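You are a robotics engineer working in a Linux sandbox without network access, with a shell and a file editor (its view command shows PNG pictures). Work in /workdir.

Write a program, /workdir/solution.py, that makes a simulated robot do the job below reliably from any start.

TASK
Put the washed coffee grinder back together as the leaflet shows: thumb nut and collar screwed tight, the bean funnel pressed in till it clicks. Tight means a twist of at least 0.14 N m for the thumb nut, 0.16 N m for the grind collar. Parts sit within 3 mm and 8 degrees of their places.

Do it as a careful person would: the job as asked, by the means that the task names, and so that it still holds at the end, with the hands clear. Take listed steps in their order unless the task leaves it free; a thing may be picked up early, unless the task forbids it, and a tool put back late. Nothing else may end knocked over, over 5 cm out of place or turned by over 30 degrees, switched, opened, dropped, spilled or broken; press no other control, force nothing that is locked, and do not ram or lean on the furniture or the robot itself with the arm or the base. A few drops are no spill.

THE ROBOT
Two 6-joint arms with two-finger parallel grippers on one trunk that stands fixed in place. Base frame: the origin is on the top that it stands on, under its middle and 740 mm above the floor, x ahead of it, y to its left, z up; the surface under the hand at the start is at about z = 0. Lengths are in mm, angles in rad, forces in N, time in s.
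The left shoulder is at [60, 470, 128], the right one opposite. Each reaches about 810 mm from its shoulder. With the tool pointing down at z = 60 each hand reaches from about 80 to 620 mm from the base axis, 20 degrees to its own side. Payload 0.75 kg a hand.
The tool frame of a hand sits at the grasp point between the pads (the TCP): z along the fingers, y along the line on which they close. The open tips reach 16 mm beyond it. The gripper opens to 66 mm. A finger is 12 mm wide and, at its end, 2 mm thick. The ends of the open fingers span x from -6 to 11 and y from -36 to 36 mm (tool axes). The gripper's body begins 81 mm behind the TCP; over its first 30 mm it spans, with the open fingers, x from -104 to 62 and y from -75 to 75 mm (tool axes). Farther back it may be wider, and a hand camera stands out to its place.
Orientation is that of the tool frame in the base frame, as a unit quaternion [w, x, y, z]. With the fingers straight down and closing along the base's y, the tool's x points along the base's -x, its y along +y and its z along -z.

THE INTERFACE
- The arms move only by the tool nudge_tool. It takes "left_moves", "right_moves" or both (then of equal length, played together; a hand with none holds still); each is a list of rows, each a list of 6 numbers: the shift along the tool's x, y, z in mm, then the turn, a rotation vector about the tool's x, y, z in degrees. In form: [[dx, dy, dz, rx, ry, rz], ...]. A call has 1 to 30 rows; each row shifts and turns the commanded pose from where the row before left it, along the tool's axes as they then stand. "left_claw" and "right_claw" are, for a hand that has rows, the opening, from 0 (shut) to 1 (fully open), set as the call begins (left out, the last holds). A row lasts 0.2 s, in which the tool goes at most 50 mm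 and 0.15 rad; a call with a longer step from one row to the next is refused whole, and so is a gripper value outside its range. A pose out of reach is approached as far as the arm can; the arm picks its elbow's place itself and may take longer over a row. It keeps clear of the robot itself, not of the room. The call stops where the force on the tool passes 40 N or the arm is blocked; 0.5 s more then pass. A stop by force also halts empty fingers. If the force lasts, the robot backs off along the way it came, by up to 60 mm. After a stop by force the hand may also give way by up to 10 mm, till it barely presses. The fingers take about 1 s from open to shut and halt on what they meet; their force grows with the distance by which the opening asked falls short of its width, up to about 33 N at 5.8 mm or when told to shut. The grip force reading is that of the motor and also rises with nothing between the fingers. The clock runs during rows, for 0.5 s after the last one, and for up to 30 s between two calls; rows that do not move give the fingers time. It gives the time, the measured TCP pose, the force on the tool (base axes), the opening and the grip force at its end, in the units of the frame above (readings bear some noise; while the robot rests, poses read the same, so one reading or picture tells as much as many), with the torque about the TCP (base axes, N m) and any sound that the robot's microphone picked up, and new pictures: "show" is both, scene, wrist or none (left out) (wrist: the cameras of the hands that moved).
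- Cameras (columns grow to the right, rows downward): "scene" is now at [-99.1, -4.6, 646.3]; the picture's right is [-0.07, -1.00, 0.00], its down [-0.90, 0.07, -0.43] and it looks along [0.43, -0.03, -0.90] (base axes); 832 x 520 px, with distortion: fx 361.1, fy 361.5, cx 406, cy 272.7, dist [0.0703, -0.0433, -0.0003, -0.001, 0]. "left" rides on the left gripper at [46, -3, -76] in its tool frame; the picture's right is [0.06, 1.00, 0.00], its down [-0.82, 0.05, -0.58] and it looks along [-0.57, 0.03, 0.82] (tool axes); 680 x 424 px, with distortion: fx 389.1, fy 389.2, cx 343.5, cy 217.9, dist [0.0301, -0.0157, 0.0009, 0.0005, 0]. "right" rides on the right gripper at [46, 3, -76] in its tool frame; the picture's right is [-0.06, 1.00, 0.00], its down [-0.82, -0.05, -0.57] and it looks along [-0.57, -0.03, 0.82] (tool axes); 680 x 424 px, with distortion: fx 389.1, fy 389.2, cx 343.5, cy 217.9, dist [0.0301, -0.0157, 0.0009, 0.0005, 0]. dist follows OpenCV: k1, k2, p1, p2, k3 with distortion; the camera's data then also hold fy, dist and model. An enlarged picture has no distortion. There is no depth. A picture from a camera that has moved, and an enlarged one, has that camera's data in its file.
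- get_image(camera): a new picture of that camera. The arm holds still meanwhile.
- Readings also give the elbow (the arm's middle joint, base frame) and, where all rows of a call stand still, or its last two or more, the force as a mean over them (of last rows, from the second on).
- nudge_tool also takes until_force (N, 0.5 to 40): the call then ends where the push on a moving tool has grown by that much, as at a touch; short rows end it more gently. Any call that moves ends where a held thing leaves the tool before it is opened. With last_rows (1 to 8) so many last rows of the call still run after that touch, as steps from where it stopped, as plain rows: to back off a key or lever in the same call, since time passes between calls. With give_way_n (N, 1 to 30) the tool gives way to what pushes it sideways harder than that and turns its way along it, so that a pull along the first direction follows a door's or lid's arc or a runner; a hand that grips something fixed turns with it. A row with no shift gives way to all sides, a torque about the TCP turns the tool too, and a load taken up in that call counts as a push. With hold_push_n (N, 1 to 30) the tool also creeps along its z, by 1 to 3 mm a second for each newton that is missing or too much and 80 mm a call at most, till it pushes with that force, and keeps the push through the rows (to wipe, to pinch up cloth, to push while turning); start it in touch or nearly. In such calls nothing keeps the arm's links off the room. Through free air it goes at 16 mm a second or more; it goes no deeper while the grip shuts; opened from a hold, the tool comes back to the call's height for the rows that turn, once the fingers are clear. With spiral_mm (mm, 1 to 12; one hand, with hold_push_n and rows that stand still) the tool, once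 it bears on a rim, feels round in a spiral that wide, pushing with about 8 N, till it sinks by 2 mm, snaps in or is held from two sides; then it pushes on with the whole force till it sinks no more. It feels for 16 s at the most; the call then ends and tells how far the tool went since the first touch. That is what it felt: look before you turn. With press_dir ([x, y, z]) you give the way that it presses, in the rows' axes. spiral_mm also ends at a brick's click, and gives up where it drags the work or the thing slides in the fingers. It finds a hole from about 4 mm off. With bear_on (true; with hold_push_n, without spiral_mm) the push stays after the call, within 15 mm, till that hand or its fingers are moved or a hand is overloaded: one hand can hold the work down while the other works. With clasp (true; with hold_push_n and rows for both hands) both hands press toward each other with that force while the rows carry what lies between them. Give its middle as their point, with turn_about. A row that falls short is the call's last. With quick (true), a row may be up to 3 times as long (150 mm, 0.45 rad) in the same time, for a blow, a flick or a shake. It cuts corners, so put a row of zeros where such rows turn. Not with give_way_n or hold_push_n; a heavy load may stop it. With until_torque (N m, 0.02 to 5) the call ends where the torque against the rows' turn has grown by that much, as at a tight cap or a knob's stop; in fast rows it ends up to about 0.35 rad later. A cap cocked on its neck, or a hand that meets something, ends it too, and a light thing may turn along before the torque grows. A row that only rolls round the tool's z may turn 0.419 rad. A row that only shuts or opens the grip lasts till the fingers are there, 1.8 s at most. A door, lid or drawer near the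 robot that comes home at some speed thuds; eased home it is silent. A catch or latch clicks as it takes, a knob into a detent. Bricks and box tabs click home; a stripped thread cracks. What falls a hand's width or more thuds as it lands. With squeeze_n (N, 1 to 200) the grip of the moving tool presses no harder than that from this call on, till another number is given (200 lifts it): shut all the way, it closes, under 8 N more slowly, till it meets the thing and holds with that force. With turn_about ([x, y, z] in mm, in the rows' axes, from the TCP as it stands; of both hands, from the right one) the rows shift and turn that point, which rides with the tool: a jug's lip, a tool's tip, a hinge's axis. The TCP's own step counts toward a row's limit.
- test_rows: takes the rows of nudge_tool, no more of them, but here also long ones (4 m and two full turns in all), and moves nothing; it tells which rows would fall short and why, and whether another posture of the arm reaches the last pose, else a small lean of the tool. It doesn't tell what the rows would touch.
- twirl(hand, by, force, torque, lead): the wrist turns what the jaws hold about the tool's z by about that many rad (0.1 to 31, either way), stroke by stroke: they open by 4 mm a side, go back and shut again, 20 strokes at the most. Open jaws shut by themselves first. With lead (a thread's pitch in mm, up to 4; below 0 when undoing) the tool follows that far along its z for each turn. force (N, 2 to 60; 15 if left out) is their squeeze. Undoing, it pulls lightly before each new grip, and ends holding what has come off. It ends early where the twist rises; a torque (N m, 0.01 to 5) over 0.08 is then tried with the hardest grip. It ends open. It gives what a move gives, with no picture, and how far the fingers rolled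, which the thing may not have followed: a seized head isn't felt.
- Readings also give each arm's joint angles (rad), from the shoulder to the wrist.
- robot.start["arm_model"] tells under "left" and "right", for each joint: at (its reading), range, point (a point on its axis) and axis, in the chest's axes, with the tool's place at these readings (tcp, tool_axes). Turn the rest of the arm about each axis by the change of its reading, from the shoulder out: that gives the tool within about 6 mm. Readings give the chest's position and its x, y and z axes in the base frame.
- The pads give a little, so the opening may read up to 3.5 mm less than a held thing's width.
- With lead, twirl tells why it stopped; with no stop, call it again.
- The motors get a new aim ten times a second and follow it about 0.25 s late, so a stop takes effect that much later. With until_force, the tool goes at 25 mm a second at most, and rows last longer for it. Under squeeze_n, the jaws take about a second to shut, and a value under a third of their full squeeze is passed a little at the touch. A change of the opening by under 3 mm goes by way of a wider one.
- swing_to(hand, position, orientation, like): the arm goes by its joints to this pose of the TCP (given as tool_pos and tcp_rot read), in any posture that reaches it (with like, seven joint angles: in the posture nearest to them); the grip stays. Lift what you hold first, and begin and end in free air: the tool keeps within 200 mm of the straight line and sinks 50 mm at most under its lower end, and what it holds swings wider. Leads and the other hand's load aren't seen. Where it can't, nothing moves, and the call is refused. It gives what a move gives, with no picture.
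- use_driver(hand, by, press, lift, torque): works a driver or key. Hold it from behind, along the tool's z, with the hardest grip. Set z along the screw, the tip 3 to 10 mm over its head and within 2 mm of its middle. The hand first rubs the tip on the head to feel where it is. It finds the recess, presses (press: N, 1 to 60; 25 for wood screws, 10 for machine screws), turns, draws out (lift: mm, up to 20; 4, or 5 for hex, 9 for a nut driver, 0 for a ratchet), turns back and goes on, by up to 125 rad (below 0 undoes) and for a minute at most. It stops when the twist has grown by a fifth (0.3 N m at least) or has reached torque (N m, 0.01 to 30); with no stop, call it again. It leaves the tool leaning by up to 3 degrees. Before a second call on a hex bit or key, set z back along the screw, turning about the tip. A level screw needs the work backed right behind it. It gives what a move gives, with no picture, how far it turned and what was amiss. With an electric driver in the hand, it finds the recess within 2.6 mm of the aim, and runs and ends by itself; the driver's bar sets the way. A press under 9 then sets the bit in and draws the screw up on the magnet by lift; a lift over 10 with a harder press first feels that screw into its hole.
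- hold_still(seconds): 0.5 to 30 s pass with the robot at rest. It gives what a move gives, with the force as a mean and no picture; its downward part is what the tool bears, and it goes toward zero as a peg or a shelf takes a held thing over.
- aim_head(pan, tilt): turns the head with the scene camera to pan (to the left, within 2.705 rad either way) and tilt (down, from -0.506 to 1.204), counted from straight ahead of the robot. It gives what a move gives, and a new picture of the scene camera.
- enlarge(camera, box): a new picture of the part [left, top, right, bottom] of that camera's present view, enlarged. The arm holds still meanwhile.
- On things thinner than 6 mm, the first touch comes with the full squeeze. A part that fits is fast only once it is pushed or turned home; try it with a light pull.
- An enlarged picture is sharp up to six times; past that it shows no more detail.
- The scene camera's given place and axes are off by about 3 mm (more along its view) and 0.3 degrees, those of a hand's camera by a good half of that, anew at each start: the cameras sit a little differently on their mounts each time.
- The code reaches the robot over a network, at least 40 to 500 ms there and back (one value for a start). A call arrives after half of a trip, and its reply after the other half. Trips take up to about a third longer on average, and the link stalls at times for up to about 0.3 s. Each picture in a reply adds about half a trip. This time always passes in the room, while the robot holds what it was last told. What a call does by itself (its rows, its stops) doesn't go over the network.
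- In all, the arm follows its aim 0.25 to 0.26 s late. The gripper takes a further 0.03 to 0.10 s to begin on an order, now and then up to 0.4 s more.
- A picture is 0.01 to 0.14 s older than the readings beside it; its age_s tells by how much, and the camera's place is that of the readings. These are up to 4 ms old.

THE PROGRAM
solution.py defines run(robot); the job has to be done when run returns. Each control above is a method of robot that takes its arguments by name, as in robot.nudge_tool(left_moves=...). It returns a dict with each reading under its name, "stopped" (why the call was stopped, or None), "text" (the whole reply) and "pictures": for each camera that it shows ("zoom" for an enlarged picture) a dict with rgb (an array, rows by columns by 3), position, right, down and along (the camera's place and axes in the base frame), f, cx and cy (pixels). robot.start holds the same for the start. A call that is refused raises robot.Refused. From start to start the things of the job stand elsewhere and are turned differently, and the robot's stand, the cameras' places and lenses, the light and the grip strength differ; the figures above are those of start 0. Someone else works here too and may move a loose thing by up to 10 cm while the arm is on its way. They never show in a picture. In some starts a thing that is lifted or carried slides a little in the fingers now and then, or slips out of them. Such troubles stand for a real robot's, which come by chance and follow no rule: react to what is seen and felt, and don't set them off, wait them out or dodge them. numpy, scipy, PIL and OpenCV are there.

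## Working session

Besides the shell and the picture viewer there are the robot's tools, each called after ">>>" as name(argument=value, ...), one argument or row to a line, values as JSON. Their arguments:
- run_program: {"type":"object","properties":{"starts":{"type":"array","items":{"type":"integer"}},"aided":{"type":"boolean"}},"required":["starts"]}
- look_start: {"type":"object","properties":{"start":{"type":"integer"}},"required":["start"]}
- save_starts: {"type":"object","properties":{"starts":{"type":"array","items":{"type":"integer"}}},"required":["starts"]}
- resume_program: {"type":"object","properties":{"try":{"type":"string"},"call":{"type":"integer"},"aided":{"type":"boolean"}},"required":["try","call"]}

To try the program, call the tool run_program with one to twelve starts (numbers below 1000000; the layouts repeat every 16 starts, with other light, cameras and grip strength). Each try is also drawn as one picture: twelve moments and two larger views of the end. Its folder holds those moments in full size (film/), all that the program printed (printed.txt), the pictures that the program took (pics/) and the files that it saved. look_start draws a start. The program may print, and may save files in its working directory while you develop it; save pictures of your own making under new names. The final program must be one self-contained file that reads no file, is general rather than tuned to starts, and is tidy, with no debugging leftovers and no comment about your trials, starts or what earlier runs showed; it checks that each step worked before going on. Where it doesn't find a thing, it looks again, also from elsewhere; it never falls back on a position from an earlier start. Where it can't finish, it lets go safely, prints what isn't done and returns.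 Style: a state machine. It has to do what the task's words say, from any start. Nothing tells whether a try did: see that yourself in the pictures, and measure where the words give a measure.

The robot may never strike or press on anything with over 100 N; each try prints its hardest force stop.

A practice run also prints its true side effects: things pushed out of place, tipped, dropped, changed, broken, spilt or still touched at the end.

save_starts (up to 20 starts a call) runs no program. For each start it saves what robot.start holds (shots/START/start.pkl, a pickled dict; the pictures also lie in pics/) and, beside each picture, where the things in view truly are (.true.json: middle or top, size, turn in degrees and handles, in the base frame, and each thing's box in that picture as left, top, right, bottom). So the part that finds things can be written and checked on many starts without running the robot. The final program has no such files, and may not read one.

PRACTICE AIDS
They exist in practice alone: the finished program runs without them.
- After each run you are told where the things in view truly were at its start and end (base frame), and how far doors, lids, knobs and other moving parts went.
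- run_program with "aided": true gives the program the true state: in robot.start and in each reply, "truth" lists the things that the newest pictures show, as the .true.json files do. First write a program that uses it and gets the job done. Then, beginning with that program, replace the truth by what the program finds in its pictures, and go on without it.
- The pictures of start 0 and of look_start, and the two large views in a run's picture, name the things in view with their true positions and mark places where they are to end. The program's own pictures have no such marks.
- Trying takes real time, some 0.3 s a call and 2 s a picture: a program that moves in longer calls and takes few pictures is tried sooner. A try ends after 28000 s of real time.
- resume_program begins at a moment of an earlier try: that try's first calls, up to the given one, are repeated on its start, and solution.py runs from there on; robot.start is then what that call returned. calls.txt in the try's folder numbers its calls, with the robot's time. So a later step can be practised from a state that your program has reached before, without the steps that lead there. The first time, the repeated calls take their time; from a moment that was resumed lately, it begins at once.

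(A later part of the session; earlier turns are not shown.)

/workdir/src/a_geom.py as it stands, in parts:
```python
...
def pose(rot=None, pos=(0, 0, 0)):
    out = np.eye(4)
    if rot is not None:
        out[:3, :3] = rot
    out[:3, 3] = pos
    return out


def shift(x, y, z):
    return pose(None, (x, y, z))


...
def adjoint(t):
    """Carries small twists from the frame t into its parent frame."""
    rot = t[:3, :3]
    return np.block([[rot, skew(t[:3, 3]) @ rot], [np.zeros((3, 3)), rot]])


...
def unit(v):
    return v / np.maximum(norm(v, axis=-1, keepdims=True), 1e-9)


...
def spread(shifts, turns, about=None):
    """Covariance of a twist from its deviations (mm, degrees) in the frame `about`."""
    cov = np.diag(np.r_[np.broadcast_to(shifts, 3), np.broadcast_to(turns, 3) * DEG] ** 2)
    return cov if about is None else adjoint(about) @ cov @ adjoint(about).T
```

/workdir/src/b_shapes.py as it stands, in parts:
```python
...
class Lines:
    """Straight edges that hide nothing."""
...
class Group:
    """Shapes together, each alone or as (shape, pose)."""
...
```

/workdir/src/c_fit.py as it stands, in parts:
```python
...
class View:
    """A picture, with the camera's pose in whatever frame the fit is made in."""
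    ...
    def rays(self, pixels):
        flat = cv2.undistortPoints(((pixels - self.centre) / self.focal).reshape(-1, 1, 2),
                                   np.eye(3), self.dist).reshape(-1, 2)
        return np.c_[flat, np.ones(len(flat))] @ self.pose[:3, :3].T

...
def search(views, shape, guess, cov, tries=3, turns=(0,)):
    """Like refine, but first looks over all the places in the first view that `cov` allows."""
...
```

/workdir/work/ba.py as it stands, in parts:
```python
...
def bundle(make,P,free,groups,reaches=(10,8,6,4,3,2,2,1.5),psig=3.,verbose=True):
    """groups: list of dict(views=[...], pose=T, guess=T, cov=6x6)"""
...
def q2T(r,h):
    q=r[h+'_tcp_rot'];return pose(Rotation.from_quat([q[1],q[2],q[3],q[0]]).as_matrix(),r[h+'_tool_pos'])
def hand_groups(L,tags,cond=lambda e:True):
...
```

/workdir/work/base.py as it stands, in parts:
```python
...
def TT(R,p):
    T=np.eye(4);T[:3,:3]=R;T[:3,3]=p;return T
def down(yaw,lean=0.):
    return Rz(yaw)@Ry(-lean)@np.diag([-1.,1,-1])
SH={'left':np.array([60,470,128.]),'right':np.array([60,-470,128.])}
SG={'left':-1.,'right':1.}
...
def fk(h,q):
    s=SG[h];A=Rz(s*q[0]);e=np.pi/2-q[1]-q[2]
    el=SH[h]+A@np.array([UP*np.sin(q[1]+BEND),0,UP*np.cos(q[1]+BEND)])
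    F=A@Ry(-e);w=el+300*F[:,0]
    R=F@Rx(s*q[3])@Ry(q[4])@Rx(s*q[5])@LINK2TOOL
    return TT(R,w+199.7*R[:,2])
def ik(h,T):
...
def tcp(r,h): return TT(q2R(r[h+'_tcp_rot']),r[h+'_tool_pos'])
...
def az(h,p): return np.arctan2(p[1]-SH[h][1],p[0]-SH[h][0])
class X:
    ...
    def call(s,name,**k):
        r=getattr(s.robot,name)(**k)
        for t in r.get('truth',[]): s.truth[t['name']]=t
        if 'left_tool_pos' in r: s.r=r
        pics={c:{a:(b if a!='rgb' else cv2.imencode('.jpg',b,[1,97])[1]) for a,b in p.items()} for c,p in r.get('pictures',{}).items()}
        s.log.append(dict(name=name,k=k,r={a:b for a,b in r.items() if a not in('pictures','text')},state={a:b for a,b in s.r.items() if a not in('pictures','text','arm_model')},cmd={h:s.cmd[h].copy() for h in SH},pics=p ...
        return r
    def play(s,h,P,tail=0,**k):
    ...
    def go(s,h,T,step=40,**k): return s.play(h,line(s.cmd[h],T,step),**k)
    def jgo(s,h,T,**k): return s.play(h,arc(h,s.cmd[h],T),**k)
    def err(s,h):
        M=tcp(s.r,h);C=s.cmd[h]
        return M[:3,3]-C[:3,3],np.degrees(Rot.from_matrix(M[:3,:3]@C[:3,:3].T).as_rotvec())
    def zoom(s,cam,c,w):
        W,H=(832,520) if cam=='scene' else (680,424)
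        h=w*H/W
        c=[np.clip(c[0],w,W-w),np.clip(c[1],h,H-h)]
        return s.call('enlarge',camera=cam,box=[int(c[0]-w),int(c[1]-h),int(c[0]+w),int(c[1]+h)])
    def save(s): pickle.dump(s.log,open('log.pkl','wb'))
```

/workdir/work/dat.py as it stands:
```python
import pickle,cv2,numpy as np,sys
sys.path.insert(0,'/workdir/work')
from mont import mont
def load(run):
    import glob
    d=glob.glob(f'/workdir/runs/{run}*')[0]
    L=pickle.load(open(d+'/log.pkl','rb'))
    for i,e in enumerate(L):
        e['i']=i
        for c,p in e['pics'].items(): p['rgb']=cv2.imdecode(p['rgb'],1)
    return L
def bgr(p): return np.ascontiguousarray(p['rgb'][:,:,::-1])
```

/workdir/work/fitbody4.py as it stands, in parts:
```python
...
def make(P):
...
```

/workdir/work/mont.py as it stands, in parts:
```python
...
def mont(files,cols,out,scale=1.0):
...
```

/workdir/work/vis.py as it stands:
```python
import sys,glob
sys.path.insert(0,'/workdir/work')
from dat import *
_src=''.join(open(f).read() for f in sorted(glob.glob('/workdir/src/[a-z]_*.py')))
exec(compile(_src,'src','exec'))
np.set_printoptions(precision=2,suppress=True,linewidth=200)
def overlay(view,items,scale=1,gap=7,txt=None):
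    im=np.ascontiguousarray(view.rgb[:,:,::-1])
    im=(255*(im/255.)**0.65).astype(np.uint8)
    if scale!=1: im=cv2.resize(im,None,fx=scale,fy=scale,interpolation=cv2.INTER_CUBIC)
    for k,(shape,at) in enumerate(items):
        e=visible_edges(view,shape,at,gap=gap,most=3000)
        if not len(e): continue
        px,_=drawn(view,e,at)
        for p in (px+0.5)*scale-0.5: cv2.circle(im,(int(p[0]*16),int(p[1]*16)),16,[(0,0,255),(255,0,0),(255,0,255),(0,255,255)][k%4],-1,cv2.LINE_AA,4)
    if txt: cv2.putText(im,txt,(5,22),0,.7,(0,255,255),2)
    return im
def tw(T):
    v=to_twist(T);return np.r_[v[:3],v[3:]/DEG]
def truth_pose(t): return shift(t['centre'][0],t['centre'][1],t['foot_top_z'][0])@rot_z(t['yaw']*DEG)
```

View /workdir/work/m1.png

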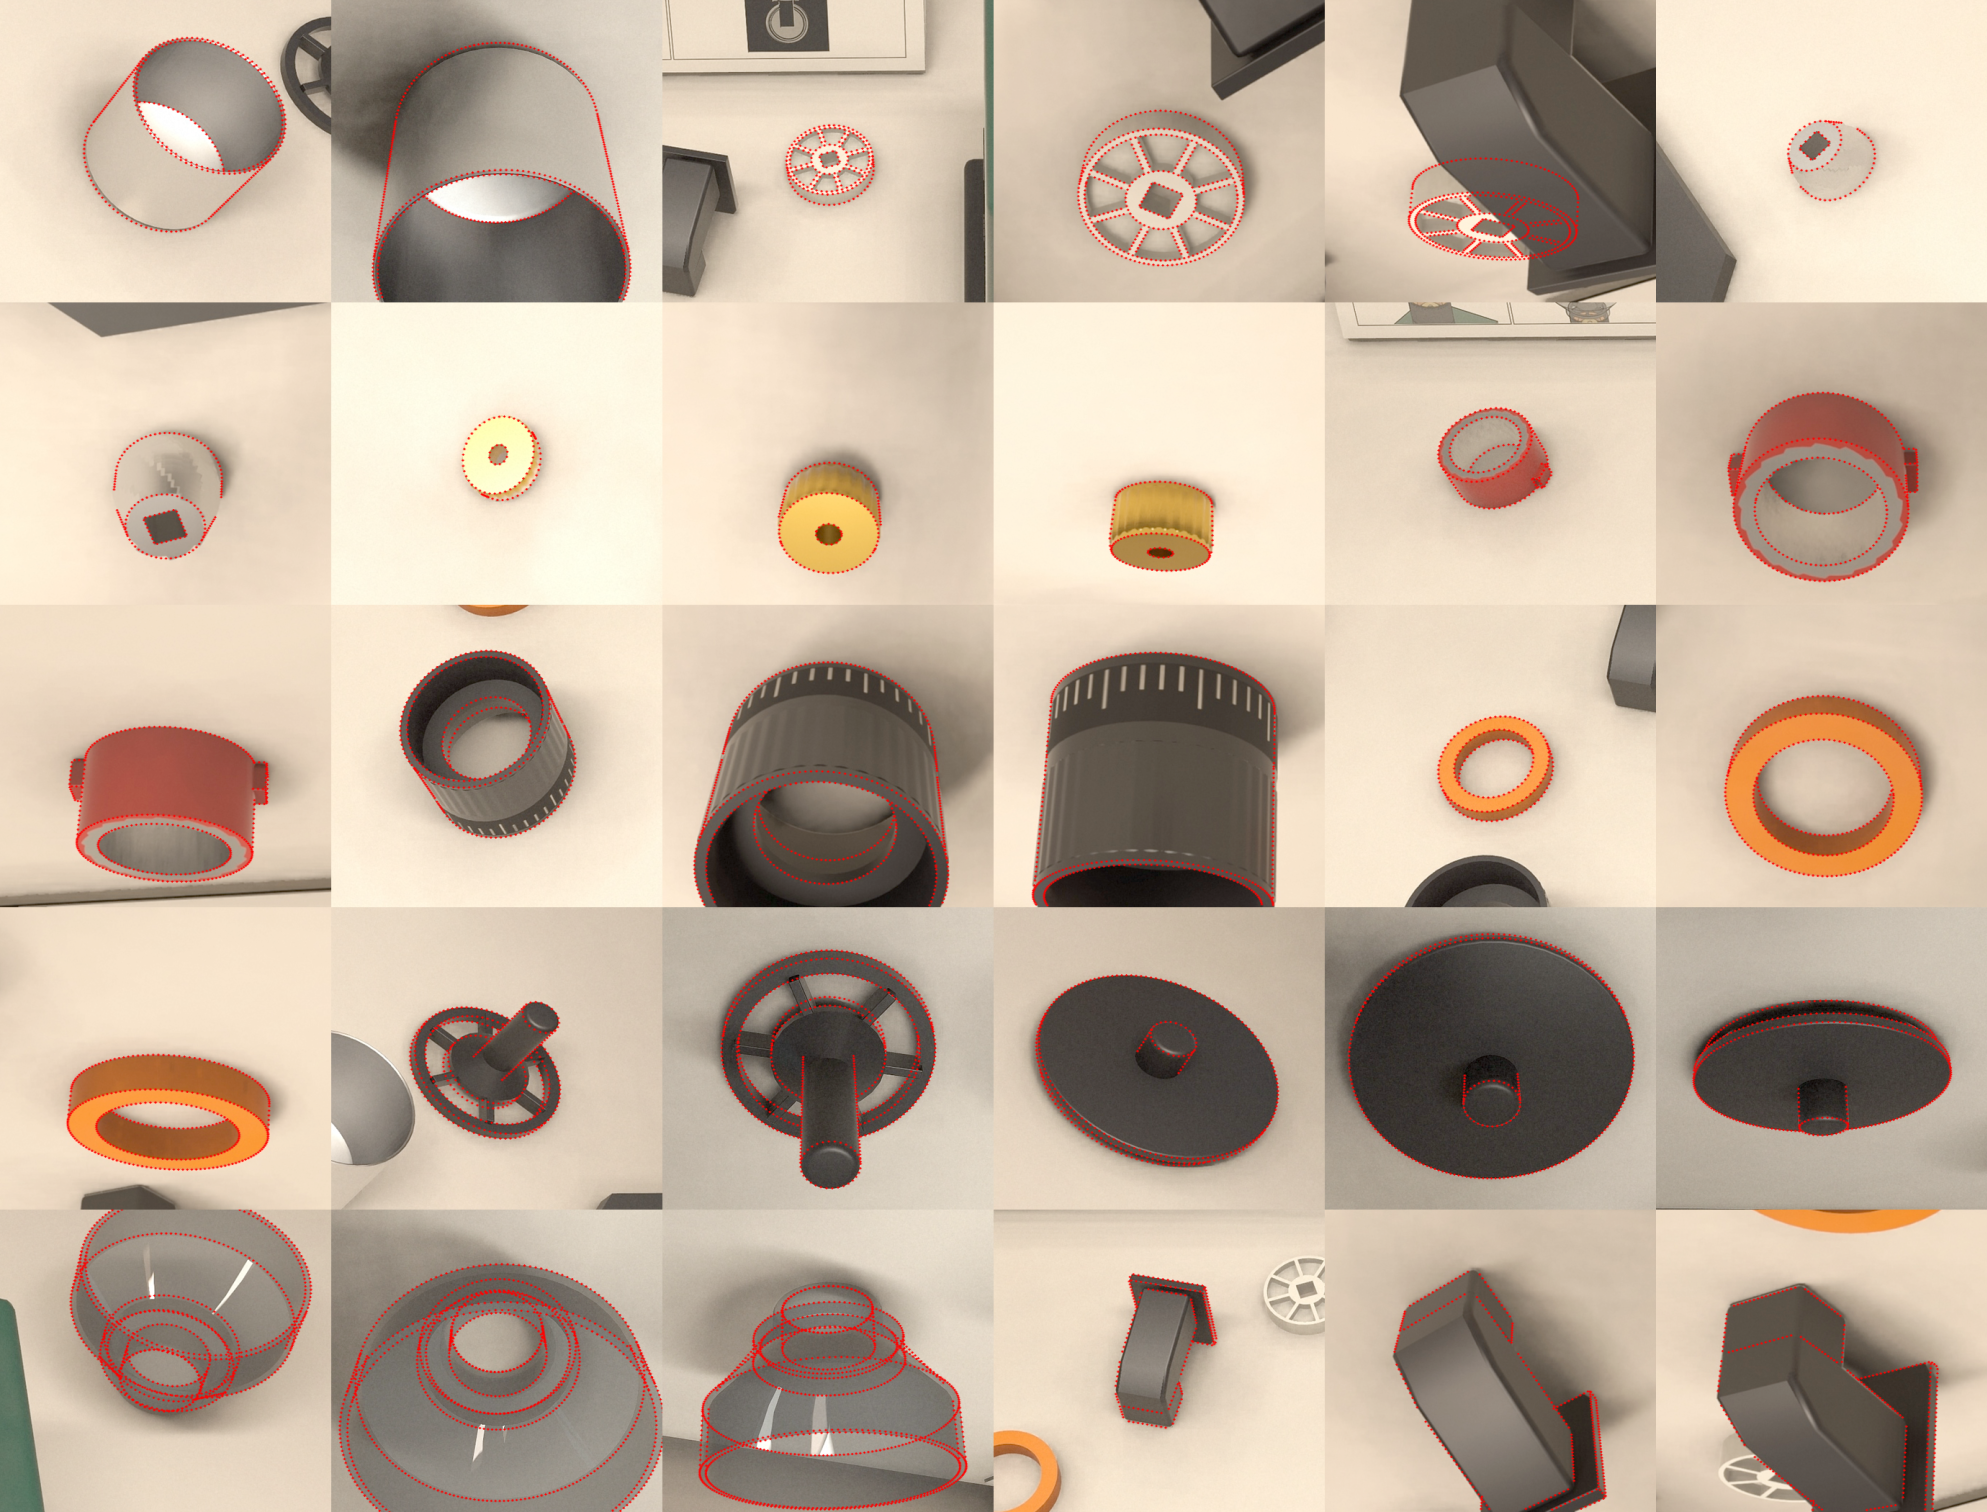

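```bash
cd /workdir
cat > work/e3.py <<'E'
def run(robot):
    x=X(robot)
    r=x.call('get_image',camera='scene')
    b=np.array(x.truth['grinder body']['centre'])
    x.tag='fingers'
    for c in (1,0.75,0.5,0.25,0.1,0):
        x.call('nudge_tool',left_moves=[[0]*6],right_moves=[[0]*6],left_claw=c,right_claw=c,show='wrist')
        print(c,x.r['left_finger_gap'],x.r['left_gripper_force'],x.r['time'])
        if c in(0.5,0.25,0): 
            for h in SH: x.zoom(h,(340,170),140)
    x.call('nudge_tool',left_moves=[[0]*6],right_moves=[[0]*6],left_claw=1,right_claw=1)
    for h in SH: x.jgo(h,TT(down(-0.2*SG[h]),[260,-520*SG[h],300]))
    h='left'
    s=b+[35,0,0];s[2]=225
    a=az(h,s)
    T=TT(down(a,0.25),s)
    x.jgo(h,TT(down(a,0.25),s+[0,0,50]))
    x.tag='steps'
    x.go(h,T,show='wrist');print('arrive',*x.err(h))
    for t in (0.5,1,2,4): 
        x.call('hold_still',seconds=t);print('hold',t,*x.err(h))
    def step(d,show=False):
        T=x.cmd[h].copy();T[:3,3]+=d
        x.go(h,T,show='wrist' if show else 'none')
        print(np.array(d),'meas',tcp(x.r,h)[:3,3]-s,'err',*x.err(h),'dq',1000*(ik(h,tcp(x.r,h))-ik(h,x.cmd[h])),x.r[h+'_ft_force'])
    for ax in np.eye(3):
        for k,sg in enumerate([1]*6+[-1]*10+[1]*4): step(ax*sg*1.0,k%2==1)
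    x.tag='dither'
    for trial in range(4):
        T=x.cmd[h].copy();q=ik(h,T)
        sg=np.array([1,1,1,1,1,1.])*(-1)**trial
        P=[fk(h,q+sg*0.016*(0.75**k)*(-1)**k) for k in range(10) for _ in range(1+trial//2)]+[T]
        x.play(h,P,show='wrist');print('dither','meas',tcp(x.r,h)[:3,3]-s,'err',*x.err(h),'dq',1000*(ik(h,tcp(x.r,h))-ik(h,x.cmd[h])))
    x.save()
E
cat work/base.py work/e3.py > solution.py
```

```text
(no output)
```

>>> run_program(
  starts=[5],
  aided=true,
)

```text
start 5: the program ran to its end; ended at 89 s after 86 calls; force stops 0; side effects: none; picture: runs/005_start5/film.png
truly, at the start (base frame, mm): dosing cup middle [237.0, -198.0, 31.0], turned 173.0 degrees; grounds chute middle [62.0, 93.0, 22.0], turned -110.0 degrees; sweeper wheel middle [386.0, 349.0, 5.0], turned 84.0 degrees; cone burr middle [231.0, 163.0, 11.0], turned -90.0 degrees; ring burr middle [273.0, 360.0, 12.0], turned -95.0 degrees; silicone seal middle [264.0, 436.0, 5.0], turned -64.0 degrees; finger guard middle [167.0, -294.0, 28.0], turned -40.0 degrees; funnel lid middle [413.0, -288.0, 16.0], turned 124.0 degrees; thumb nut middle [136.0, 358.0, 7.0], turned 17.0 degrees; grind collar middle [289.0, 241.0, 27.0], turned 92.0 degrees; bean funnel middle [358.0, -116.0, 40.0], turned -89.0 degrees; grinder body middle [275.0, 40.0, 99.0], turned -90.0 degrees; leaflet middle [533.0, 333.0, 133.0], turned -89.0 degrees
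truly, at the end (base frame, mm): dosing cup middle [237.0, -198.0, 31.0], turned 173.0 degrees; grounds chute middle [62.0, 93.0, 22.0], turned -110.0 degrees; sweeper wheel middle [386.0, 349.0, 5.0], turned 84.0 degrees; cone burr middle [231.0, 163.0, 11.0], turned -90.0 degrees; ring burr middle [273.0, 360.0, 12.0], turned -95.0 degrees; silicone seal middle [264.0, 436.0, 5.0], turned -64.0 degrees; finger guard middle [167.0, -294.0, 28.0], turned -40.0 degrees; funnel lid middle [413.0, -288.0, 16.0], turned 124.0 degrees; thumb nut middle [136.0, 358.0, 7.0], turned 17.0 degrees; grind collar middle [289.0, 241.0, 27.0], turned 92.0 degrees; bean funnel middle [358.0, -116.0, 40.0], turned -89.0 degrees; grinder body middle [275.0, 40.0, 99.0], turned -90.0 degrees; leaflet middle [533.0, 333.0, 133.0], turned -89.0 degrees
 [0.86 0.32 0.06] dq [ 1.91  7.66  3.03 -3.45  5.11  2.66] [-4.2, 5.7, -5.6]
[0. 0. 1.] meas [-0.7  0.4  0.9] err [-0.7  0.4 -5.1] [0.86 0.32 0.06] dq [ 2.22  7.76  2.87 -3.52  5.16  2.95] [-3.3, 6.0, -5.5]
[-0. -0. -1.] meas [-0.7  0.3  1.1] err [-0.7  0.3 -3.9] [0.86 0.32 0.06] dq [ 2.33  8.56 -2.35 -3.55  9.59  3.06] [-1.7, 2.6, -2.1]
[-0. -0. -1.] meas [-0.6  0.1  1.2] err [-0.6  0.1 -2.8] [0.76 0.37 0.04] dq [ 1.59  9.07 -6.65 -1.64 12.38  2.27] [-0.3, -1.1, 0.8]
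[-0. -0. -1.] meas [ 0.1 -0.6  1.5] err [ 0.1 -0.6 -1.5] [0.55 0.23 0.05] dq [  1.15   9.84 -11.46  -1.8   11.99   1.83] [2.5, -6.1, 3.9]
[-0. -0. -1.] meas [ 0.  -0.9  0.2] err [ 0.  -0.9 -1.8] [0.5  0.13 0.05] dq [ 2.11  9.22 -9.23 -3.04  8.67  2.85] [4.5, -7.0, 3.6]
[-0. -0. -1.] meas [ 0.1 -0.7 -1.4] err [ 0.1 -0.7 -2.4] [0.55 0.23 0.05] dq [ 1.26  9.88 -8.49 -1.83  8.99  1.96] [3.8, -8.2, 5.3]
[-0. -0. -1.] meas [ 0.2 -1.  -2.6] err [ 0.2 -1.  -2.6] [0.55 0.23 0.05] dq [ 1.4  11.04 -9.58 -1.87  8.91  2.11] [4.0, -8.1, 5.0]
[-0. -0. -1.] meas [ 0.2 -1.  -3.9] err [ 0.2 -1.  -2.9] [0.55 0.23 0.05] dq [ 1.4  10.96 -8.45 -1.87  7.86  2.12] [3.9, -8.4, 4.7]
[-0. -0. -1.] meas [ 0.2 -1.  -4.1] err [ 0.2 -1.  -2.1] [0.55 0.23 0.05] dq [  1.4   11.19 -11.46  -1.87  10.65   2.12] [5.1, -8.7, 4.4]
[-0. -0. -1.] meas [ 0.  -0.8 -5.5] err [ 0.  -0.8 -2.5] [0.55 0.23 0.05] dq [ 1.56 10.01 -8.35 -1.91  8.71  2.3 ] [4.5, -8.8, 4.3]
[-0. -0. -1.] meas [ 0.  -0.7 -5.6] err [ 0.  -0.7 -1.6] [0.55 0.23 0.05] dq [  1.45   9.9  -11.19  -1.88  11.66   2.19] [3.1, -4.8, 1.9]
[0. 0. 1.] meas [ 0.  -0.7 -5.6] err [ 0.  -0.7 -2.6] [0.55 0.23 0.05] dq [ 1.45  9.65 -7.47 -1.88  8.19  2.19] [1.5, -2.2, 0.4]
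[0. 0. 1.] meas [-0.1 -0.6 -5.6] err [-0.1 -0.6 -3.6] [0.71 0.27 0.05] dq [ 1.85 10.93 -6.49 -2.72  8.64  2.63] [0.1, 1.9, -1.4]
[0. 0. 1.] meas [-0.1 -0.6 -5.5] err [-0.1 -0.6 -4.5] [0.71 0.27 0.05] dq [ 1.85 10.68 -3.1  -2.72  5.51  2.63] [-0.3, 0.0, -2.2]
[0. 0. 1.] meas [-0.3 -0.2 -5.6] err [-0.3 -0.2 -5.6] [0.76 0.37 0.04] dq [ 1.35  9.93  1.43 -1.59  3.45  2.07] [-1.0, 2.4, -3.2]
dither meas [-0.2  0.1 -4.3] err [-0.2  0.1 -4.3] [0.85 0.34 0.31] dq [ 1.82 10.21 -3.49 -3.97  9.05  7.13]
dither meas [ 0.4 -0.3 -3. ] err [ 0.4 -0.3 -3. ] [0.64 0.18 0.16] dq [ 1.09  9.62 -6.23 -3.75  7.86  3.64]
dither meas [ 1.2 -0.4 -2.7] err [ 1.2 -0.4 -2.7] [0.44 0.03 0.06] dq [-0.31  8.27 -4.52 -3.47  3.18  0.49]
dither meas [ 0.4  0.9 -3.6] err [ 0.4  0.9 -3.6] [ 0.83  0.46 -0.06] dq [-1.75  9.56 -4.98  0.35 12.06 -2.87]
```

```bash
cd /workdir; head -58 runs/005*/printed.txt | cut -c1-170
```

```text
1 65.9 0.1 0.9
0.75 49.9 0.2 1.9
0.5 33.0 0.1 3.1
0.25 17.0 0.1 4.3
0.1 6.1 0.2 5.6
0 0.0 17.6 6.6
arrive [ -0.1  -3.3 -10.1] [ 1.31  0.57 -0.2 ]
hold 0.5 [-0.1 -3.1 -9.7] [ 1.21  0.63 -0.21]
hold 1 [-0.2 -2.9 -9.6] [ 1.21  0.63 -0.21]
hold 2 [ 0.1 -2.8 -9.3] [ 1.16  0.54 -0.15]
hold 4 [ 0.  -2.4 -8.8] [ 1.15  0.53 -0.21]
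[1. 0. 0.] meas [-0.2 -2.1 -8.6] err [-1.2 -2.1 -8.6] [ 1.15  0.53 -0.21] dq [ 5.17 19.4  -3.99 -2.46  6.57  1.43] [1.4, -4.0, -0.6]
[1. 0. 0.] meas [ 0.8 -1.6 -8.5] err [-1.2 -1.6 -8.5] [ 1.14  0.55 -0.05] dq [ 4.77 17.78 -1.91 -2.72  6.19  3.79] [0.5, 0.3, -2.2]
[1. 0. 0.] meas [ 1.8 -1.2 -8.2] err [-1.2 -1.2 -8.2] [1.13 0.55 0.05] dq [ 4.43 16.39 -0.82 -2.89  6.37  5.2 ] [-0.1, 0.3, -2.5]
[1. 0. 0.] meas [ 2.5 -0.8 -7.6] err [-1.5 -0.8 -7.6] [1.08 0.46 0.05] dq [ 5.   13.23  2.21 -4.06  4.77  5.82] [-2.8, 4.2, -5.7]
[1. 0. 0.] meas [ 3.3 -0.6 -7.2] err [-1.7 -0.6 -7.2] [1.08 0.46 0.05] dq [ 5.17 12.24  2.35 -4.14  5.61  5.98] [-2.7, 3.7, -4.7]
[1. 0. 0.] meas [ 4.7  0.2 -6. ] err [-1.3  0.2 -6. ] [1.02 0.36 0.06] dq [ 3.95  9.29  3.07 -4.88  6.11  4.79] [-4.0, 5.9, -5.1]
[-1. -0. -0.] meas [ 4.7  0.1 -5.6] err [-0.3  0.1 -5.6] [0.86 0.32 0.06] dq [ 1.83  9.65  1.62 -3.59  4.5   2.62] [-3.8, 5.2, -5.0]
[-1. -0. -0.] meas [ 4.9  0.  -5.5] err [ 0.9  0.  -5.5] [0.86 0.32 0.06] dq [-0.35 12.44 -2.92 -3.05  6.25  0.42] [-0.7, 0.8, -1.2]
[-1. -0. -0.] meas [ 4.9  0.  -5.4] err [ 1.9  0.  -5.4] [0.86 0.32 0.06] dq [-2.26 14.47 -6.31 -2.57  7.61 -1.52] [0.8, -0.5, -1.1]
[-1. -0. -0.] meas [ 4.  -0.4 -5.2] err [ 2.  -0.4 -5.2] [0.86 0.32 0.06] dq [-2.02 16.07 -9.38 -2.6   9.09 -1.28] [3.2, -4.9, 0.7]
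[-1. -0. -0.] meas [ 3.6 -0.6 -5.2] err [ 2.6 -0.6 -5.2] [0.86 0.32 0.06] dq [ -2.96  17.93 -12.17  -2.35  10.02  -2.23] [5.5, -8.8, 3.8]
[-1. -0. -0.] meas [ 1.9 -1.2 -7. ] err [ 1.9 -1.2 -7. ] [0.92 0.41 0.05] dq [-1.42 19.4  -8.62 -1.68  6.73 -0.71] [6.8, -10.4, 3.8]
[-1. -0. -0.] meas [ 1.1 -1.2 -8.6] err [ 2.1 -1.2 -8.6] [1.13 0.55 0.05] dq [-1.94 22.81 -9.09 -1.26  8.22 -1.24] [7.7, -12.5, 5.0]
[-1. -0. -0.] meas [ 0.  -1.4 -9.1] err [ 2.  -1.4 -9.1] [1.19 0.65 0.04] dq [ -2.    24.49 -10.17  -0.19   9.36  -1.35] [8.1, -12.2, 3.7]
[-1. -0. -0.] meas [-1.2 -1.3 -8.9] err [ 1.8 -1.3 -8.9] [1.03 0.63 0.19] dq [-1.94 21.75 -6.26  0.25  5.55  1.44] [8.1, -12.6, 2.8]
[-1. -0. -0.] meas [-1.4 -1.2 -9.1] err [ 2.6 -1.2 -9.1] [1.18 0.67 0.2 ] dq [ -3.29  25.   -10.88  -0.12   9.63   0.1 ] [7.9, -12.1, 4.4]
[1. 0. 0.] meas [-1.5 -1.1 -9. ] err [ 1.5 -1.1 -9. ] [1.03 0.63 0.19] dq [-1.58 20.47 -3.99  0.17  4.56  1.8 ] [7.9, -12.1, 3.5]
[1. 0. 0.] meas [-1.5 -1.1 -8.9] err [ 0.5 -1.1 -8.9] [1.03 0.63 0.19] dq [ 0.36 18.55 -1.46 -0.32  3.95  3.76] [2.1, -5.0, -1.0]
[1. 0. 0.] meas [-1.5 -1.  -8.7] err [-0.5 -1.  -8.7] [1.03 0.63 0.19] dq [ 2.18 16.3   1.24 -0.78  3.51  5.61] [2.1, -4.4, -0.4]
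[1. 0. 0.] meas [-0.8 -0.9 -8.4] err [-0.8 -0.9 -8.4] [1.03 0.63 0.19] dq [ 2.67 15.44  1.51 -0.93  4.09  6.1 ] [0.9, 0.1, -1.9]
[0. 1. 0.] meas [-0.8 -0.9 -8.2] err [-0.8 -1.9 -8.2] [1.03 0.63 0.19] dq [ 3.79 18.87 -4.28 -1.21  6.46  7.23] [1.6, -2.8, 0.0]
[0. 1. 0.] meas [ 0.8  0.  -8.2] err [ 0.8 -2.  -8.2] [1.13 0.57 0.2 ] dq [  1.62  23.09 -10.76  -2.48   9.7    5.13] [3.4, -6.1, 1.2]
[0. 1. 0.] meas [ 0.7  0.5 -8.7] err [ 0.7 -2.5 -8.7] [1.13 0.55 0.05] dq [  2.25  24.37 -10.94  -2.34   8.52   3.01] [7.6, -13.3, 3.6]
[0. 1. 0.] meas [ 0.3  1.5 -9.2] err [ 0.3 -2.5 -9.2] [1.13 0.55 0.05] dq [ 3.04 23.44 -7.8  -2.54  6.3   3.81] [7.0, -12.9, 4.5]
[0. 1. 0.] meas [ 0.1  2.1 -8.9] err [ 0.1 -2.9 -8.9] [1.13 0.55 0.05] dq [  3.89  24.43 -10.22  -2.77   7.73   4.68] [6.5, -13.9, 4.5]
[0. 1. 0.] meas [ 1.1  3.2 -9.5] err [ 1.1 -2.8 -9.5] [1.13 0.55 0.05] dq [  1.89  25.9  -10.35  -2.33   6.39   2.66] [6.3, -13.1, 3.8]
[-0. -1. -0.] meas [ 1.1  3.2 -9.4] err [ 1.1 -1.8 -9.4] [1.13 0.55 0.05] dq [ 0.74 22.61 -5.81 -2.04  5.14  1.49] [5.1, -7.5, 0.7]
[-0. -1. -0.] meas [ 1.1  3.3 -9.2] err [ 1.1 -0.7 -9.2] [1.13 0.55 0.05] dq [-0.51 18.99 -1.1  -1.73  4.05  0.22] [1.3, -2.1, -2.1]
[-0. -1. -0.] meas [ 1.   3.2 -9. ] err [ 1.   0.2 -9. ] [1.13 0.55 0.05] dq [-1.35 15.83  2.93 -1.51  3.19 -0.63] [1.2, -2.5, -0.3]
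[-0. -1. -0.] meas [ 1.2  3.1 -8.8] err [ 1.2  1.1 -8.8] [1.13 0.55 0.05] dq [-2.75 13.25  6.1  -1.17  2.6  -2.05] [-0.4, 0.7, -2.4]
[-0. -1. -0.] meas [ 1.3  2.2 -6.1] err [ 1.3  1.2 -6.1] [0.92 0.41 0.05] dq [-2.95 10.32  2.12 -1.34  5.07 -2.25] [-3.8, 6.0, -4.6]
[-0. -1. -0.] meas [ 0.2  1.6 -5.7] err [ 0.2  1.6 -5.7] [0.76 0.37 0.04] dq [-1.62  4.81  9.45 -0.89  0.53 -0.94] [-4.3, 7.4, -5.0]
[-0. -1. -0.] meas [ 0.2  1.5 -5.5] err [ 0.2  2.5 -5.5] [0.76 0.37 0.04] dq [-2.63  1.81 13.29 -0.63 -0.3  -1.96] [-3.5, 5.9, -4.7]
[-0. -1. -0.] meas [ 0.5  0.1 -2.4] err [ 0.5  2.1 -2.4] [0.5  0.13 0.05] dq [-2.2  -0.18  6.89 -1.98  1.94 -1.47] [-5.0, 8.9, -6.1]
[-0. -1. -0.] meas [ 0.1 -0.2 -2.1] err [ 0.1  2.8 -2.1] [0.5  0.13 0.05] dq [-2.21 -3.27 10.55 -1.97  1.38 -1.48] [-4.9, 9.6, -4.8]
[-0. -1. -0.] meas [ 0.7 -1.6 -1.4] err [ 0.7  2.4 -1.4] [0.33 0.1  0.15] dq [-3.13 -2.74  7.86 -1.22  0.69 -0.7 ] [-5.0, 10.0, -5.4]
[0. 1. 0.] meas [ 0.7 -1.7 -1.3] err [ 0.7  1.3 -1.3] [ 0.33  0.08 -0.01] dq [-2.06  0.99  1.92 -1.15  2.82 -2.39] [-2.3, 3.1, -0.3]
[0. 1. 0.] meas [ 0.7 -1.7 -1.4] err [ 0.7  0.3 -1.4] [ 0.33  0.08 -0.01] dq [-0.95  4.38 -2.85 -1.43  4.2  -1.26] [2.2, -3.1, 2.8]
[0. 1. 0.] meas [ 0.7 -1.7 -1.5] err [ 0.7 -0.7 -1.5] [ 0.33  0.08 -0.01] dq [ 0.16  7.75 -7.58 -1.71  5.56 -0.14] [1.4, -3.0, 3.6]
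[0. 1. 0.] meas [ 0.6 -1.6 -1.6] err [ 0.6 -1.6 -1.6] [ 0.33  0.08 -0.01] dq [  1.36  10.57 -11.46  -2.01   6.63   1.08] [2.8, -5.4, 3.6]
[0. 0. 1.] meas [ 0.6 -1.6 -1.7] err [ 0.6 -1.6 -2.7] [0.5  0.13 0.05] dq [  1.74  12.51 -11.18  -2.95   7.33   2.49] [3.5, -5.1, 2.8]
[0. 0. 1.] meas [ 0.  -0.7 -1.9] err [ 0.  -0.7 -3.9] [0.55 0.23 0.05] dq [ 1.45  9.2  -2.45 -1.88  3.63  2.16] [2.0, -1.1, -0.8]
[0. 0. 1.] meas [-0.2 -0.1 -1.9] err [-0.2 -0.1 -4.9] [0.76 0.37 0.04] dq [ 1.05  9.87 -0.82 -1.51  5.75  1.74] [-1.7, 2.1, -4.0]
[0. 0. 1.] meas [-0.4  0.2 -1.8] err [-0.4  0.2 -5.8] [0.86 0.32 0.06] dq [ 1.86  8.9   3.5  -3.45  3.4   2.62] [-0.8, 1.4, -3.1]
[0. 0. 1.] meas [-0.6  0.5 -0.1] err [-0.6  0.5 -5.1] [0.86 0.32 0.06] dq [ 1.91  7.66  3.03 -3.45  5.11  2.66] [-4.2, 5.7, -5.6]
[0. 0. 1.] meas [-0.7  0.4  0.9] err [-0.7  0.4 -5.1] [0.86 0.32 0.06] dq [ 2.22  7.76  2.87 -3.52  5.16  2.95] [-3.3, 6.0, -5.5]
[-0. -0. -1.] meas [-0.7  0.3  1.1] err [-0.7  0.3 -3.9] [0.86 0.32 0.06] dq [ 2.33  8.56 -2.35 -3.55  9.59  3.06] [-1.7, 2.6, -2.1]
```

```bash
cd /workdir; cat > work/an3.py <<'E'
from ba import *
import fitbody4 as fb
P=pickle.load(open('work/Pbody2.pkl','rb'));P.update(ax0=11.5,ax1=83.5,az0=40,az1=79.5)
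S=fb.make(P)
L=load('005');B=shift(275,40,0)
import time
last=None
for g in hand_groups(L,['steps','dither']):
    t=time.time()
    cov=spread(6,3.5,inv(B)@g['tcp'])
    f=search(g['views'],S,B,cov)
    true=B@inv(f.pose)@g['tcp']
    D=true@inv(g['tcp'])
    ct=adjoint(inv(g['tcp'])@f.pose)@f.cov@adjoint(inv(g['tcp'])@f.pose).T
    print(g['i'],'%.2f'%f.support,f.count,g['tcp'][:3,3]-[310,40,225],true[:3,3]-g['tcp'][:3,3],tw(D)[3:],np.sqrt(np.diag(ct))*[1,1,1,57,57,57],'%.1f'%(time.time()-t))
ims=[bgr(e['pics']['zoom']) for e in L if e['tag']=='fingers' and 'zoom' in e['pics']]
ims=[(255*(i/255.)**.5).astype(np.uint8) for i in ims[0::2]]+[overlay(g['views'][0],[(S,f.pose)])]
mont(ims,2,'work/m1.png',1.2)
E
python3 work/an3.py
```

```text
17 0.71 325 [ -0.1  -3.3 -10.1] [ 2.5  -1.09 -1.06] [ 0.24 -0.74 -0.57] [0.16 0.12 0.28 0.13 0.19 0.21] 0.2
23 0.73 333 [ 0.8 -1.6 -8.5] [ 2.55 -0.77 -2.59] [ 0.27 -0.71 -0.49] [0.15 0.12 0.27 0.12 0.18 0.2 ] 0.1
25 0.72 328 [ 2.5 -0.8 -7.6] [ 2.51 -0.84 -2.85] [ 0.21 -0.76 -0.52] [0.16 0.13 0.27 0.13 0.19 0.21] 0.1
27 0.74 321 [ 4.7  0.2 -6. ] [ 2.37 -1.24 -2.67] [ 0.22 -0.73 -0.52] [0.18 0.13 0.26 0.12 0.19 0.2 ] 0.1
29 0.74 317 [ 4.9  0.  -5.5] [ 2.33 -0.61 -2.78] [ 0.2  -0.74 -0.53] [0.18 0.13 0.26 0.12 0.19 0.2 ] 0.1
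31 0.75 315 [ 4.  -0.4 -5.2] [ 2.57 -0.79 -2.85] [ 0.15 -0.79 -0.57] [0.2  0.13 0.27 0.13 0.21 0.2 ] 0.1
33 0.76 323 [ 1.9 -1.2 -7. ] [ 2.53 -0.94 -2.56] [ 0.18 -0.74 -0.56] [0.18 0.13 0.27 0.12 0.19 0.2 ] 0.1
35 0.75 339 [ 0.  -1.4 -9.1] [ 2.83 -0.78 -2.65] [ 0.27 -0.71 -0.48] [0.14 0.12 0.26 0.12 0.18 0.2 ] 0.1
37 0.71 339 [-1.4 -1.2 -9.1] [ 2.18 -0.98 -2.78] [ 0.28 -0.69 -0.49] [0.14 0.12 0.28 0.12 0.18 0.21] 0.1
39 0.71 340 [-1.5 -1.1 -8.9] [ 2.16 -0.96 -2.74] [ 0.3  -0.7  -0.49] [0.16 0.13 0.28 0.13 0.19 0.21] 0.1
41 0.73 339 [-0.8 -0.9 -8.4] [ 2.09 -1.2  -2.72] [ 0.25 -0.73 -0.58] [0.16 0.12 0.27 0.13 0.19 0.21] 0.1
43 0.73 338 [ 0.8  0.  -8.2] [ 2.52 -0.98 -2.78] [ 0.27 -0.7  -0.53] [0.14 0.12 0.28 0.13 0.18 0.21] 0.1
45 0.73 347 [ 0.3  1.5 -9.2] [ 2.47 -0.75 -2.83] [ 0.25 -0.72 -0.55] [0.15 0.12 0.28 0.13 0.19 0.21] 0.1
47 0.70 351 [ 1.1  3.2 -9.5] [ 2.4  -1.   -2.65] [ 0.19 -0.78 -0.59] [0.17 0.13 0.28 0.13 0.19 0.21] 0.1
49 0.69 350 [ 1.1  3.3 -9.2] [ 2.53 -0.88 -2.57] [ 0.22 -0.75 -0.55] [0.17 0.13 0.28 0.13 0.19 0.2 ] 0.1
51 0.70 350 [ 1.2  3.1 -8.8] [ 2.5  -0.94 -2.52] [ 0.24 -0.74 -0.54] [0.17 0.13 0.27 0.13 0.18 0.2 ] 0.1
53 0.75 329 [ 0.2  1.6 -5.7] [ 2.8  -0.83 -2.84] [ 0.19 -0.77 -0.55] [0.17 0.12 0.29 0.13 0.19 0.21] 0.1
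55 0.75 323 [ 0.5  0.1 -2.4] [ 2.42 -0.81 -3.17] [ 0.31 -0.69 -0.47] [0.17 0.13 0.29 0.13 0.19 0.21] 0.1
57 0.75 303 [ 0.7 -1.6 -1.4] [ 2.36 -0.6  -2.76] [ 0.19 -0.73 -0.52] [0.23 0.15 0.3  0.13 0.21 0.21] 0.1
59 0.74 301 [ 0.7 -1.7 -1.4] [ 2.24 -0.7  -2.75] [ 0.14 -0.75 -0.53] [0.22 0.14 0.3  0.13 0.2  0.21] 0.1
61 0.74 302 [ 0.6 -1.6 -1.6] [ 2.31 -0.74 -2.79] [ 0.11 -0.77 -0.56] [0.22 0.14 0.3  0.13 0.21 0.22] 0.1
63 0.76 302 [ 0.  -0.7 -1.9] [ 2.53 -1.05 -2.51] [ 0.12 -0.76 -0.54] [0.22 0.14 0.3  0.13 0.2  0.21] 0.1
65 0.74 321 [-0.4  0.2 -1.8] [ 2.54 -1.   -2.84] [ 0.2  -0.74 -0.55] [0.18 0.15 0.31 0.13 0.2  0.22] 0.1
67 0.76 310 [-0.7  0.4  0.9] [ 2.41 -0.93 -2.64] [ 0.2  -0.73 -0.53] [0.2  0.15 0.31 0.13 0.2  0.22] 0.1
69 0.72 305 [-0.6  0.1  1.2] [ 2.38 -0.86 -2.61] [ 0.18 -0.75 -0.54] [0.25 0.16 0.33 0.14 0.23 0.22] 0.1
71 0.74 302 [ 0.  -0.9  0.2] [ 2.33 -0.98 -1.36] [ 0.06 -0.8  -0.58] [0.25 0.16 0.31 0.14 0.23 0.22] 0.1
73 0.74 312 [ 0.2 -1.  -2.6] [ 2.28 -0.94 -2.6 ] [ 0.14 -0.76 -0.56] [0.2  0.14 0.29 0.13 0.21 0.21] 0.1
75 0.75 328 [ 0.2 -1.  -4.1] [ 2.44 -0.9  -2.74] [ 0.18 -0.73 -0.56] [0.17 0.14 0.28 0.13 0.19 0.21] 0.1
77 0.74 331 [ 0.  -0.7 -5.6] [ 2.6  -0.98 -2.71] [ 0.17 -0.73 -0.58] [0.16 0.13 0.29 0.13 0.2  0.21] 0.1
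79 0.72 332 [-0.1 -0.6 -5.6] [ 2.5  -0.94 -2.79] [ 0.18 -0.75 -0.57] [0.17 0.13 0.29 0.13 0.2  0.21] 0.1
81 0.73 336 [-0.3 -0.2 -5.6] [ 2.27 -0.87 -2.66] [ 0.23 -0.71 -0.52] [0.16 0.13 0.28 0.13 0.19 0.21] 0.1
82 0.74 326 [-0.2  0.1 -4.3] [ 2.45 -1.06 -2.69] [ 0.19 -0.75 -0.6 ] [0.17 0.13 0.3  0.13 0.2  0.22] 0.1
83 0.75 317 [ 0.4 -0.3 -3. ] [ 2.34 -1.06 -2.87] [ 0.23 -0.74 -0.55] [0.17 0.13 0.29 0.13 0.18 0.21] 0.1
84 0.73 309 [ 1.2 -0.4 -2.7] [ 2.21 -0.69 -2.74] [ 0.18 -0.78 -0.56] [0.21 0.15 0.31 0.13 0.21 0.21] 0.1
85 0.73 325 [ 0.4  0.9 -3.6] [ 2.44 -0.77 -2.7 ] [ 0.23 -0.73 -0.54] [0.17 0.14 0.29 0.13 0.18 0.21] 0.1
```

View /workdir/work/m1.png

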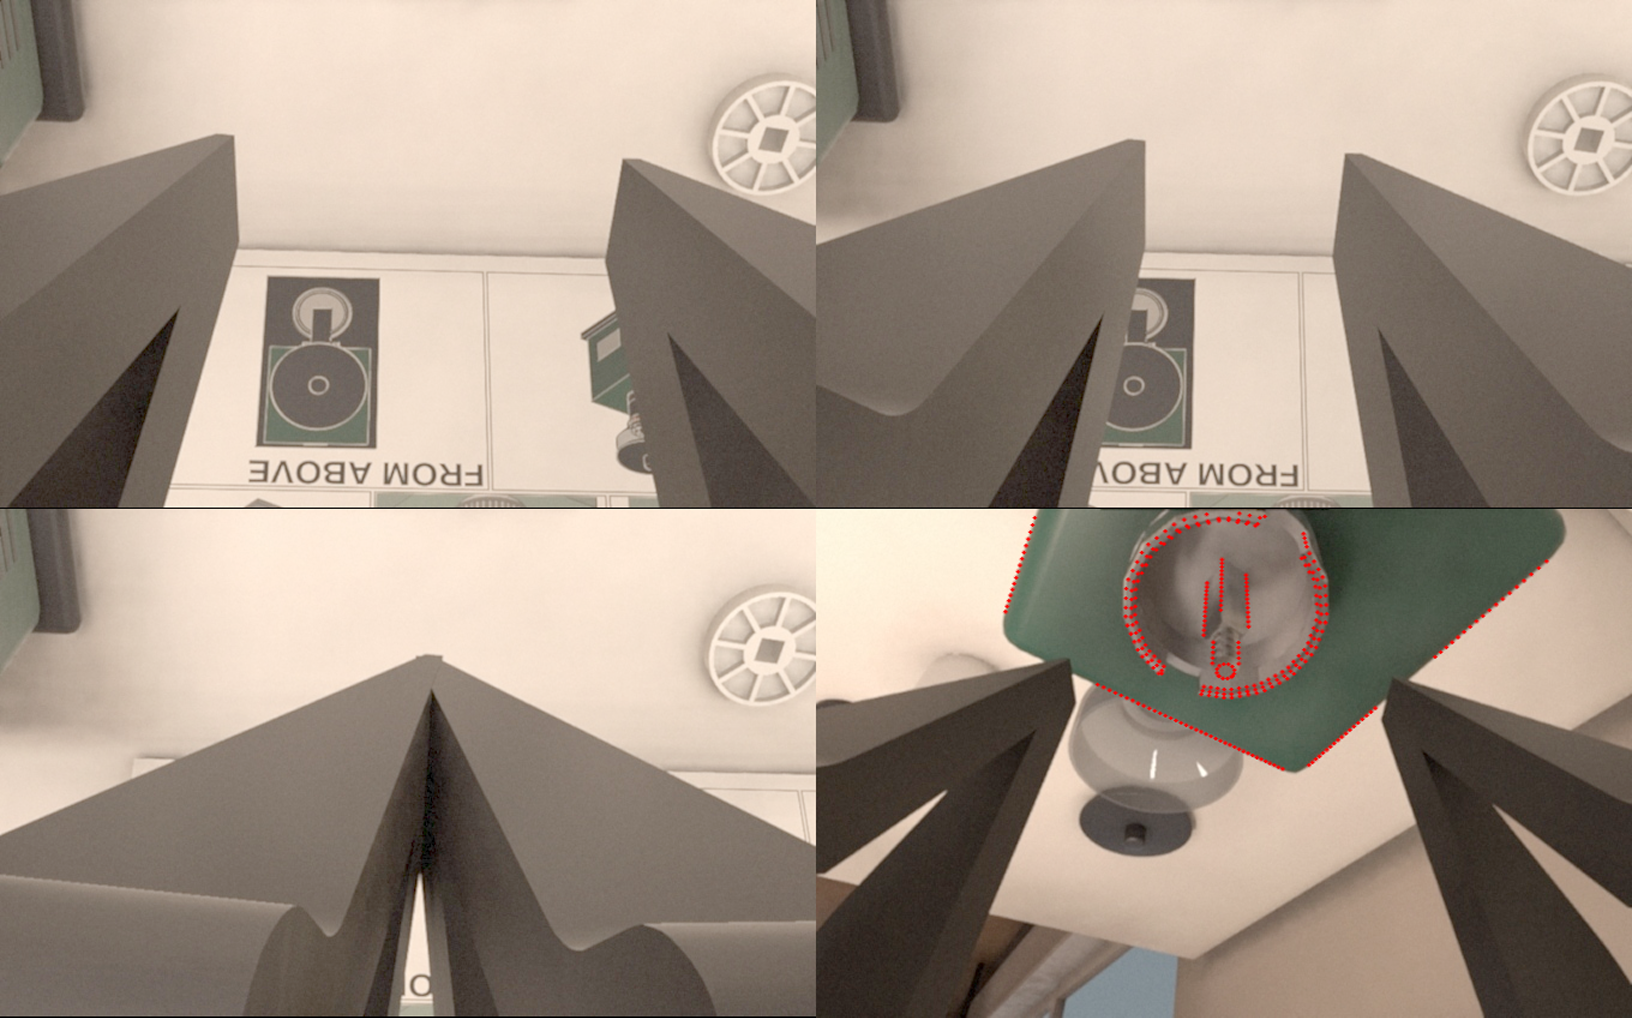

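```bash
cd /workdir; cat > work/fitfinger.py <<'E'
from ba import *
class Fg:
    def __init__(s,P,gap):
        m=[]
        for k in(-1,1):
            y=gap/2
            tip=[(P['x0'],k*(y+P['yi']),P['zt0']),(P['x1'],k*(y+P['yi']),P['zt']),(P['x1'],k*(y+P['yo']),P['zt']),(P['x0'],k*(y+P['yo']),P['zt0'])]
            root=[(P['X0'],k*(y+P['Yi0']),-25),(P['X1'],k*(y+P['Yi']),-25),(P['X2'],k*(y+P['Yo']),-25),(P['X0'],k*(y+P['Yo']),-25)]
            m.append(Lines([root[0],tip[0],tip[1],tip[2],root[2]],[tip[1],root[1]]))
        s.g=Group(*m)
    def edges(s,eye,step): return s.g.edges(eye,step)
    def hides(s,p,e): return np.zeros(len(p),bool)
P=dict(x0=-3,x1=9,yi=0,yo=2,zt=16,zt0=16,X0=-14,X1=17,X2=17,Yi=1,Yi0=1,Yo=17)
L=load('005')
def relview(p,T):
    v=View(p);v.pose=inv(T)@v.pose;return v
# initial values by triangulating clicked corners between two openings
Z=[e for e in L if e['tag']=='fingers' and 'zoom' in e['pics'] and e['k']['camera']=='left']
def tri(obs):
    A=[];b=[]
    for i,px,k in obs:
        e=Z[i];v=relview(e['pics']['zoom'],q2T(e['state'],'left'));g=e['state']['left_finger_gap']/2
        r=unit(v.rays(np.array([px],float)/1.2)[0]);o=v.pose[:3,3]-[0,k*g,0];r=r*[1,k,1];o=o*[1,k,1]
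        if k==-1: o=o
        M=np.eye(3)-np.outer(r,r);A.append(M);b.append(M@o)
    return np.linalg.lstsq(np.vstack(A),np.concatenate(b),rcond=None)[0]
print('tip top inner',tri([(0,(234,135),-1),(1,(329,140),-1),(0,(624,158),1),(1,(530,153),1)]))
print('tip top outer',tri([(0,(216,133),-1),(1,(312,139),-1),(0,(640,159),1),(1,(546,154),1)]))
print('tip low inner',tri([(0,(239,243),-1),(1,(329,251),-1),(0,(606,261),1),(1,(517,257),1)]))
print('cut',tri([(0,(180,308),-1),(1,(287,314),-1),(0,(667,332),1),(1,(562,327),1)]))
print('root',tri([(1,(100,412),-1),(2,(338,430),-1),(1,(790,440),1),(2,(565,442),1)]))
for h in('left','right'):
    M=[]
    for s in range(16):
        d=pickle.load(open(f'shots/{s}/start.pkl','rb'));M.append(tw(inv(q2T(d,h))@View(d['pictures'][h]).pose))
    print(h,np.mean(M,0),np.std(M,0))
E
python3 work/fitfinger.py
```

```text
tip top inner [13.49 -0.82  7.62]
tip top outer [13.38  0.55  7.92]
tip low inner [ 4.58 -1.02  6.6 ]
cut [ 6.69  1.11 -7.59]
root [ 23.44   4.28 -43.1 ]
left [ 46.36  -2.64 -76.47 -28.03 -26.42  83.63] [1.31 0.97 0.21 0.09 0.09 0.06]
right [ 46.37   2.8  -76.3  -26.79 -28.53  90.25] [0.48 0.69 0.13 0.07 0.05 0.06]
```

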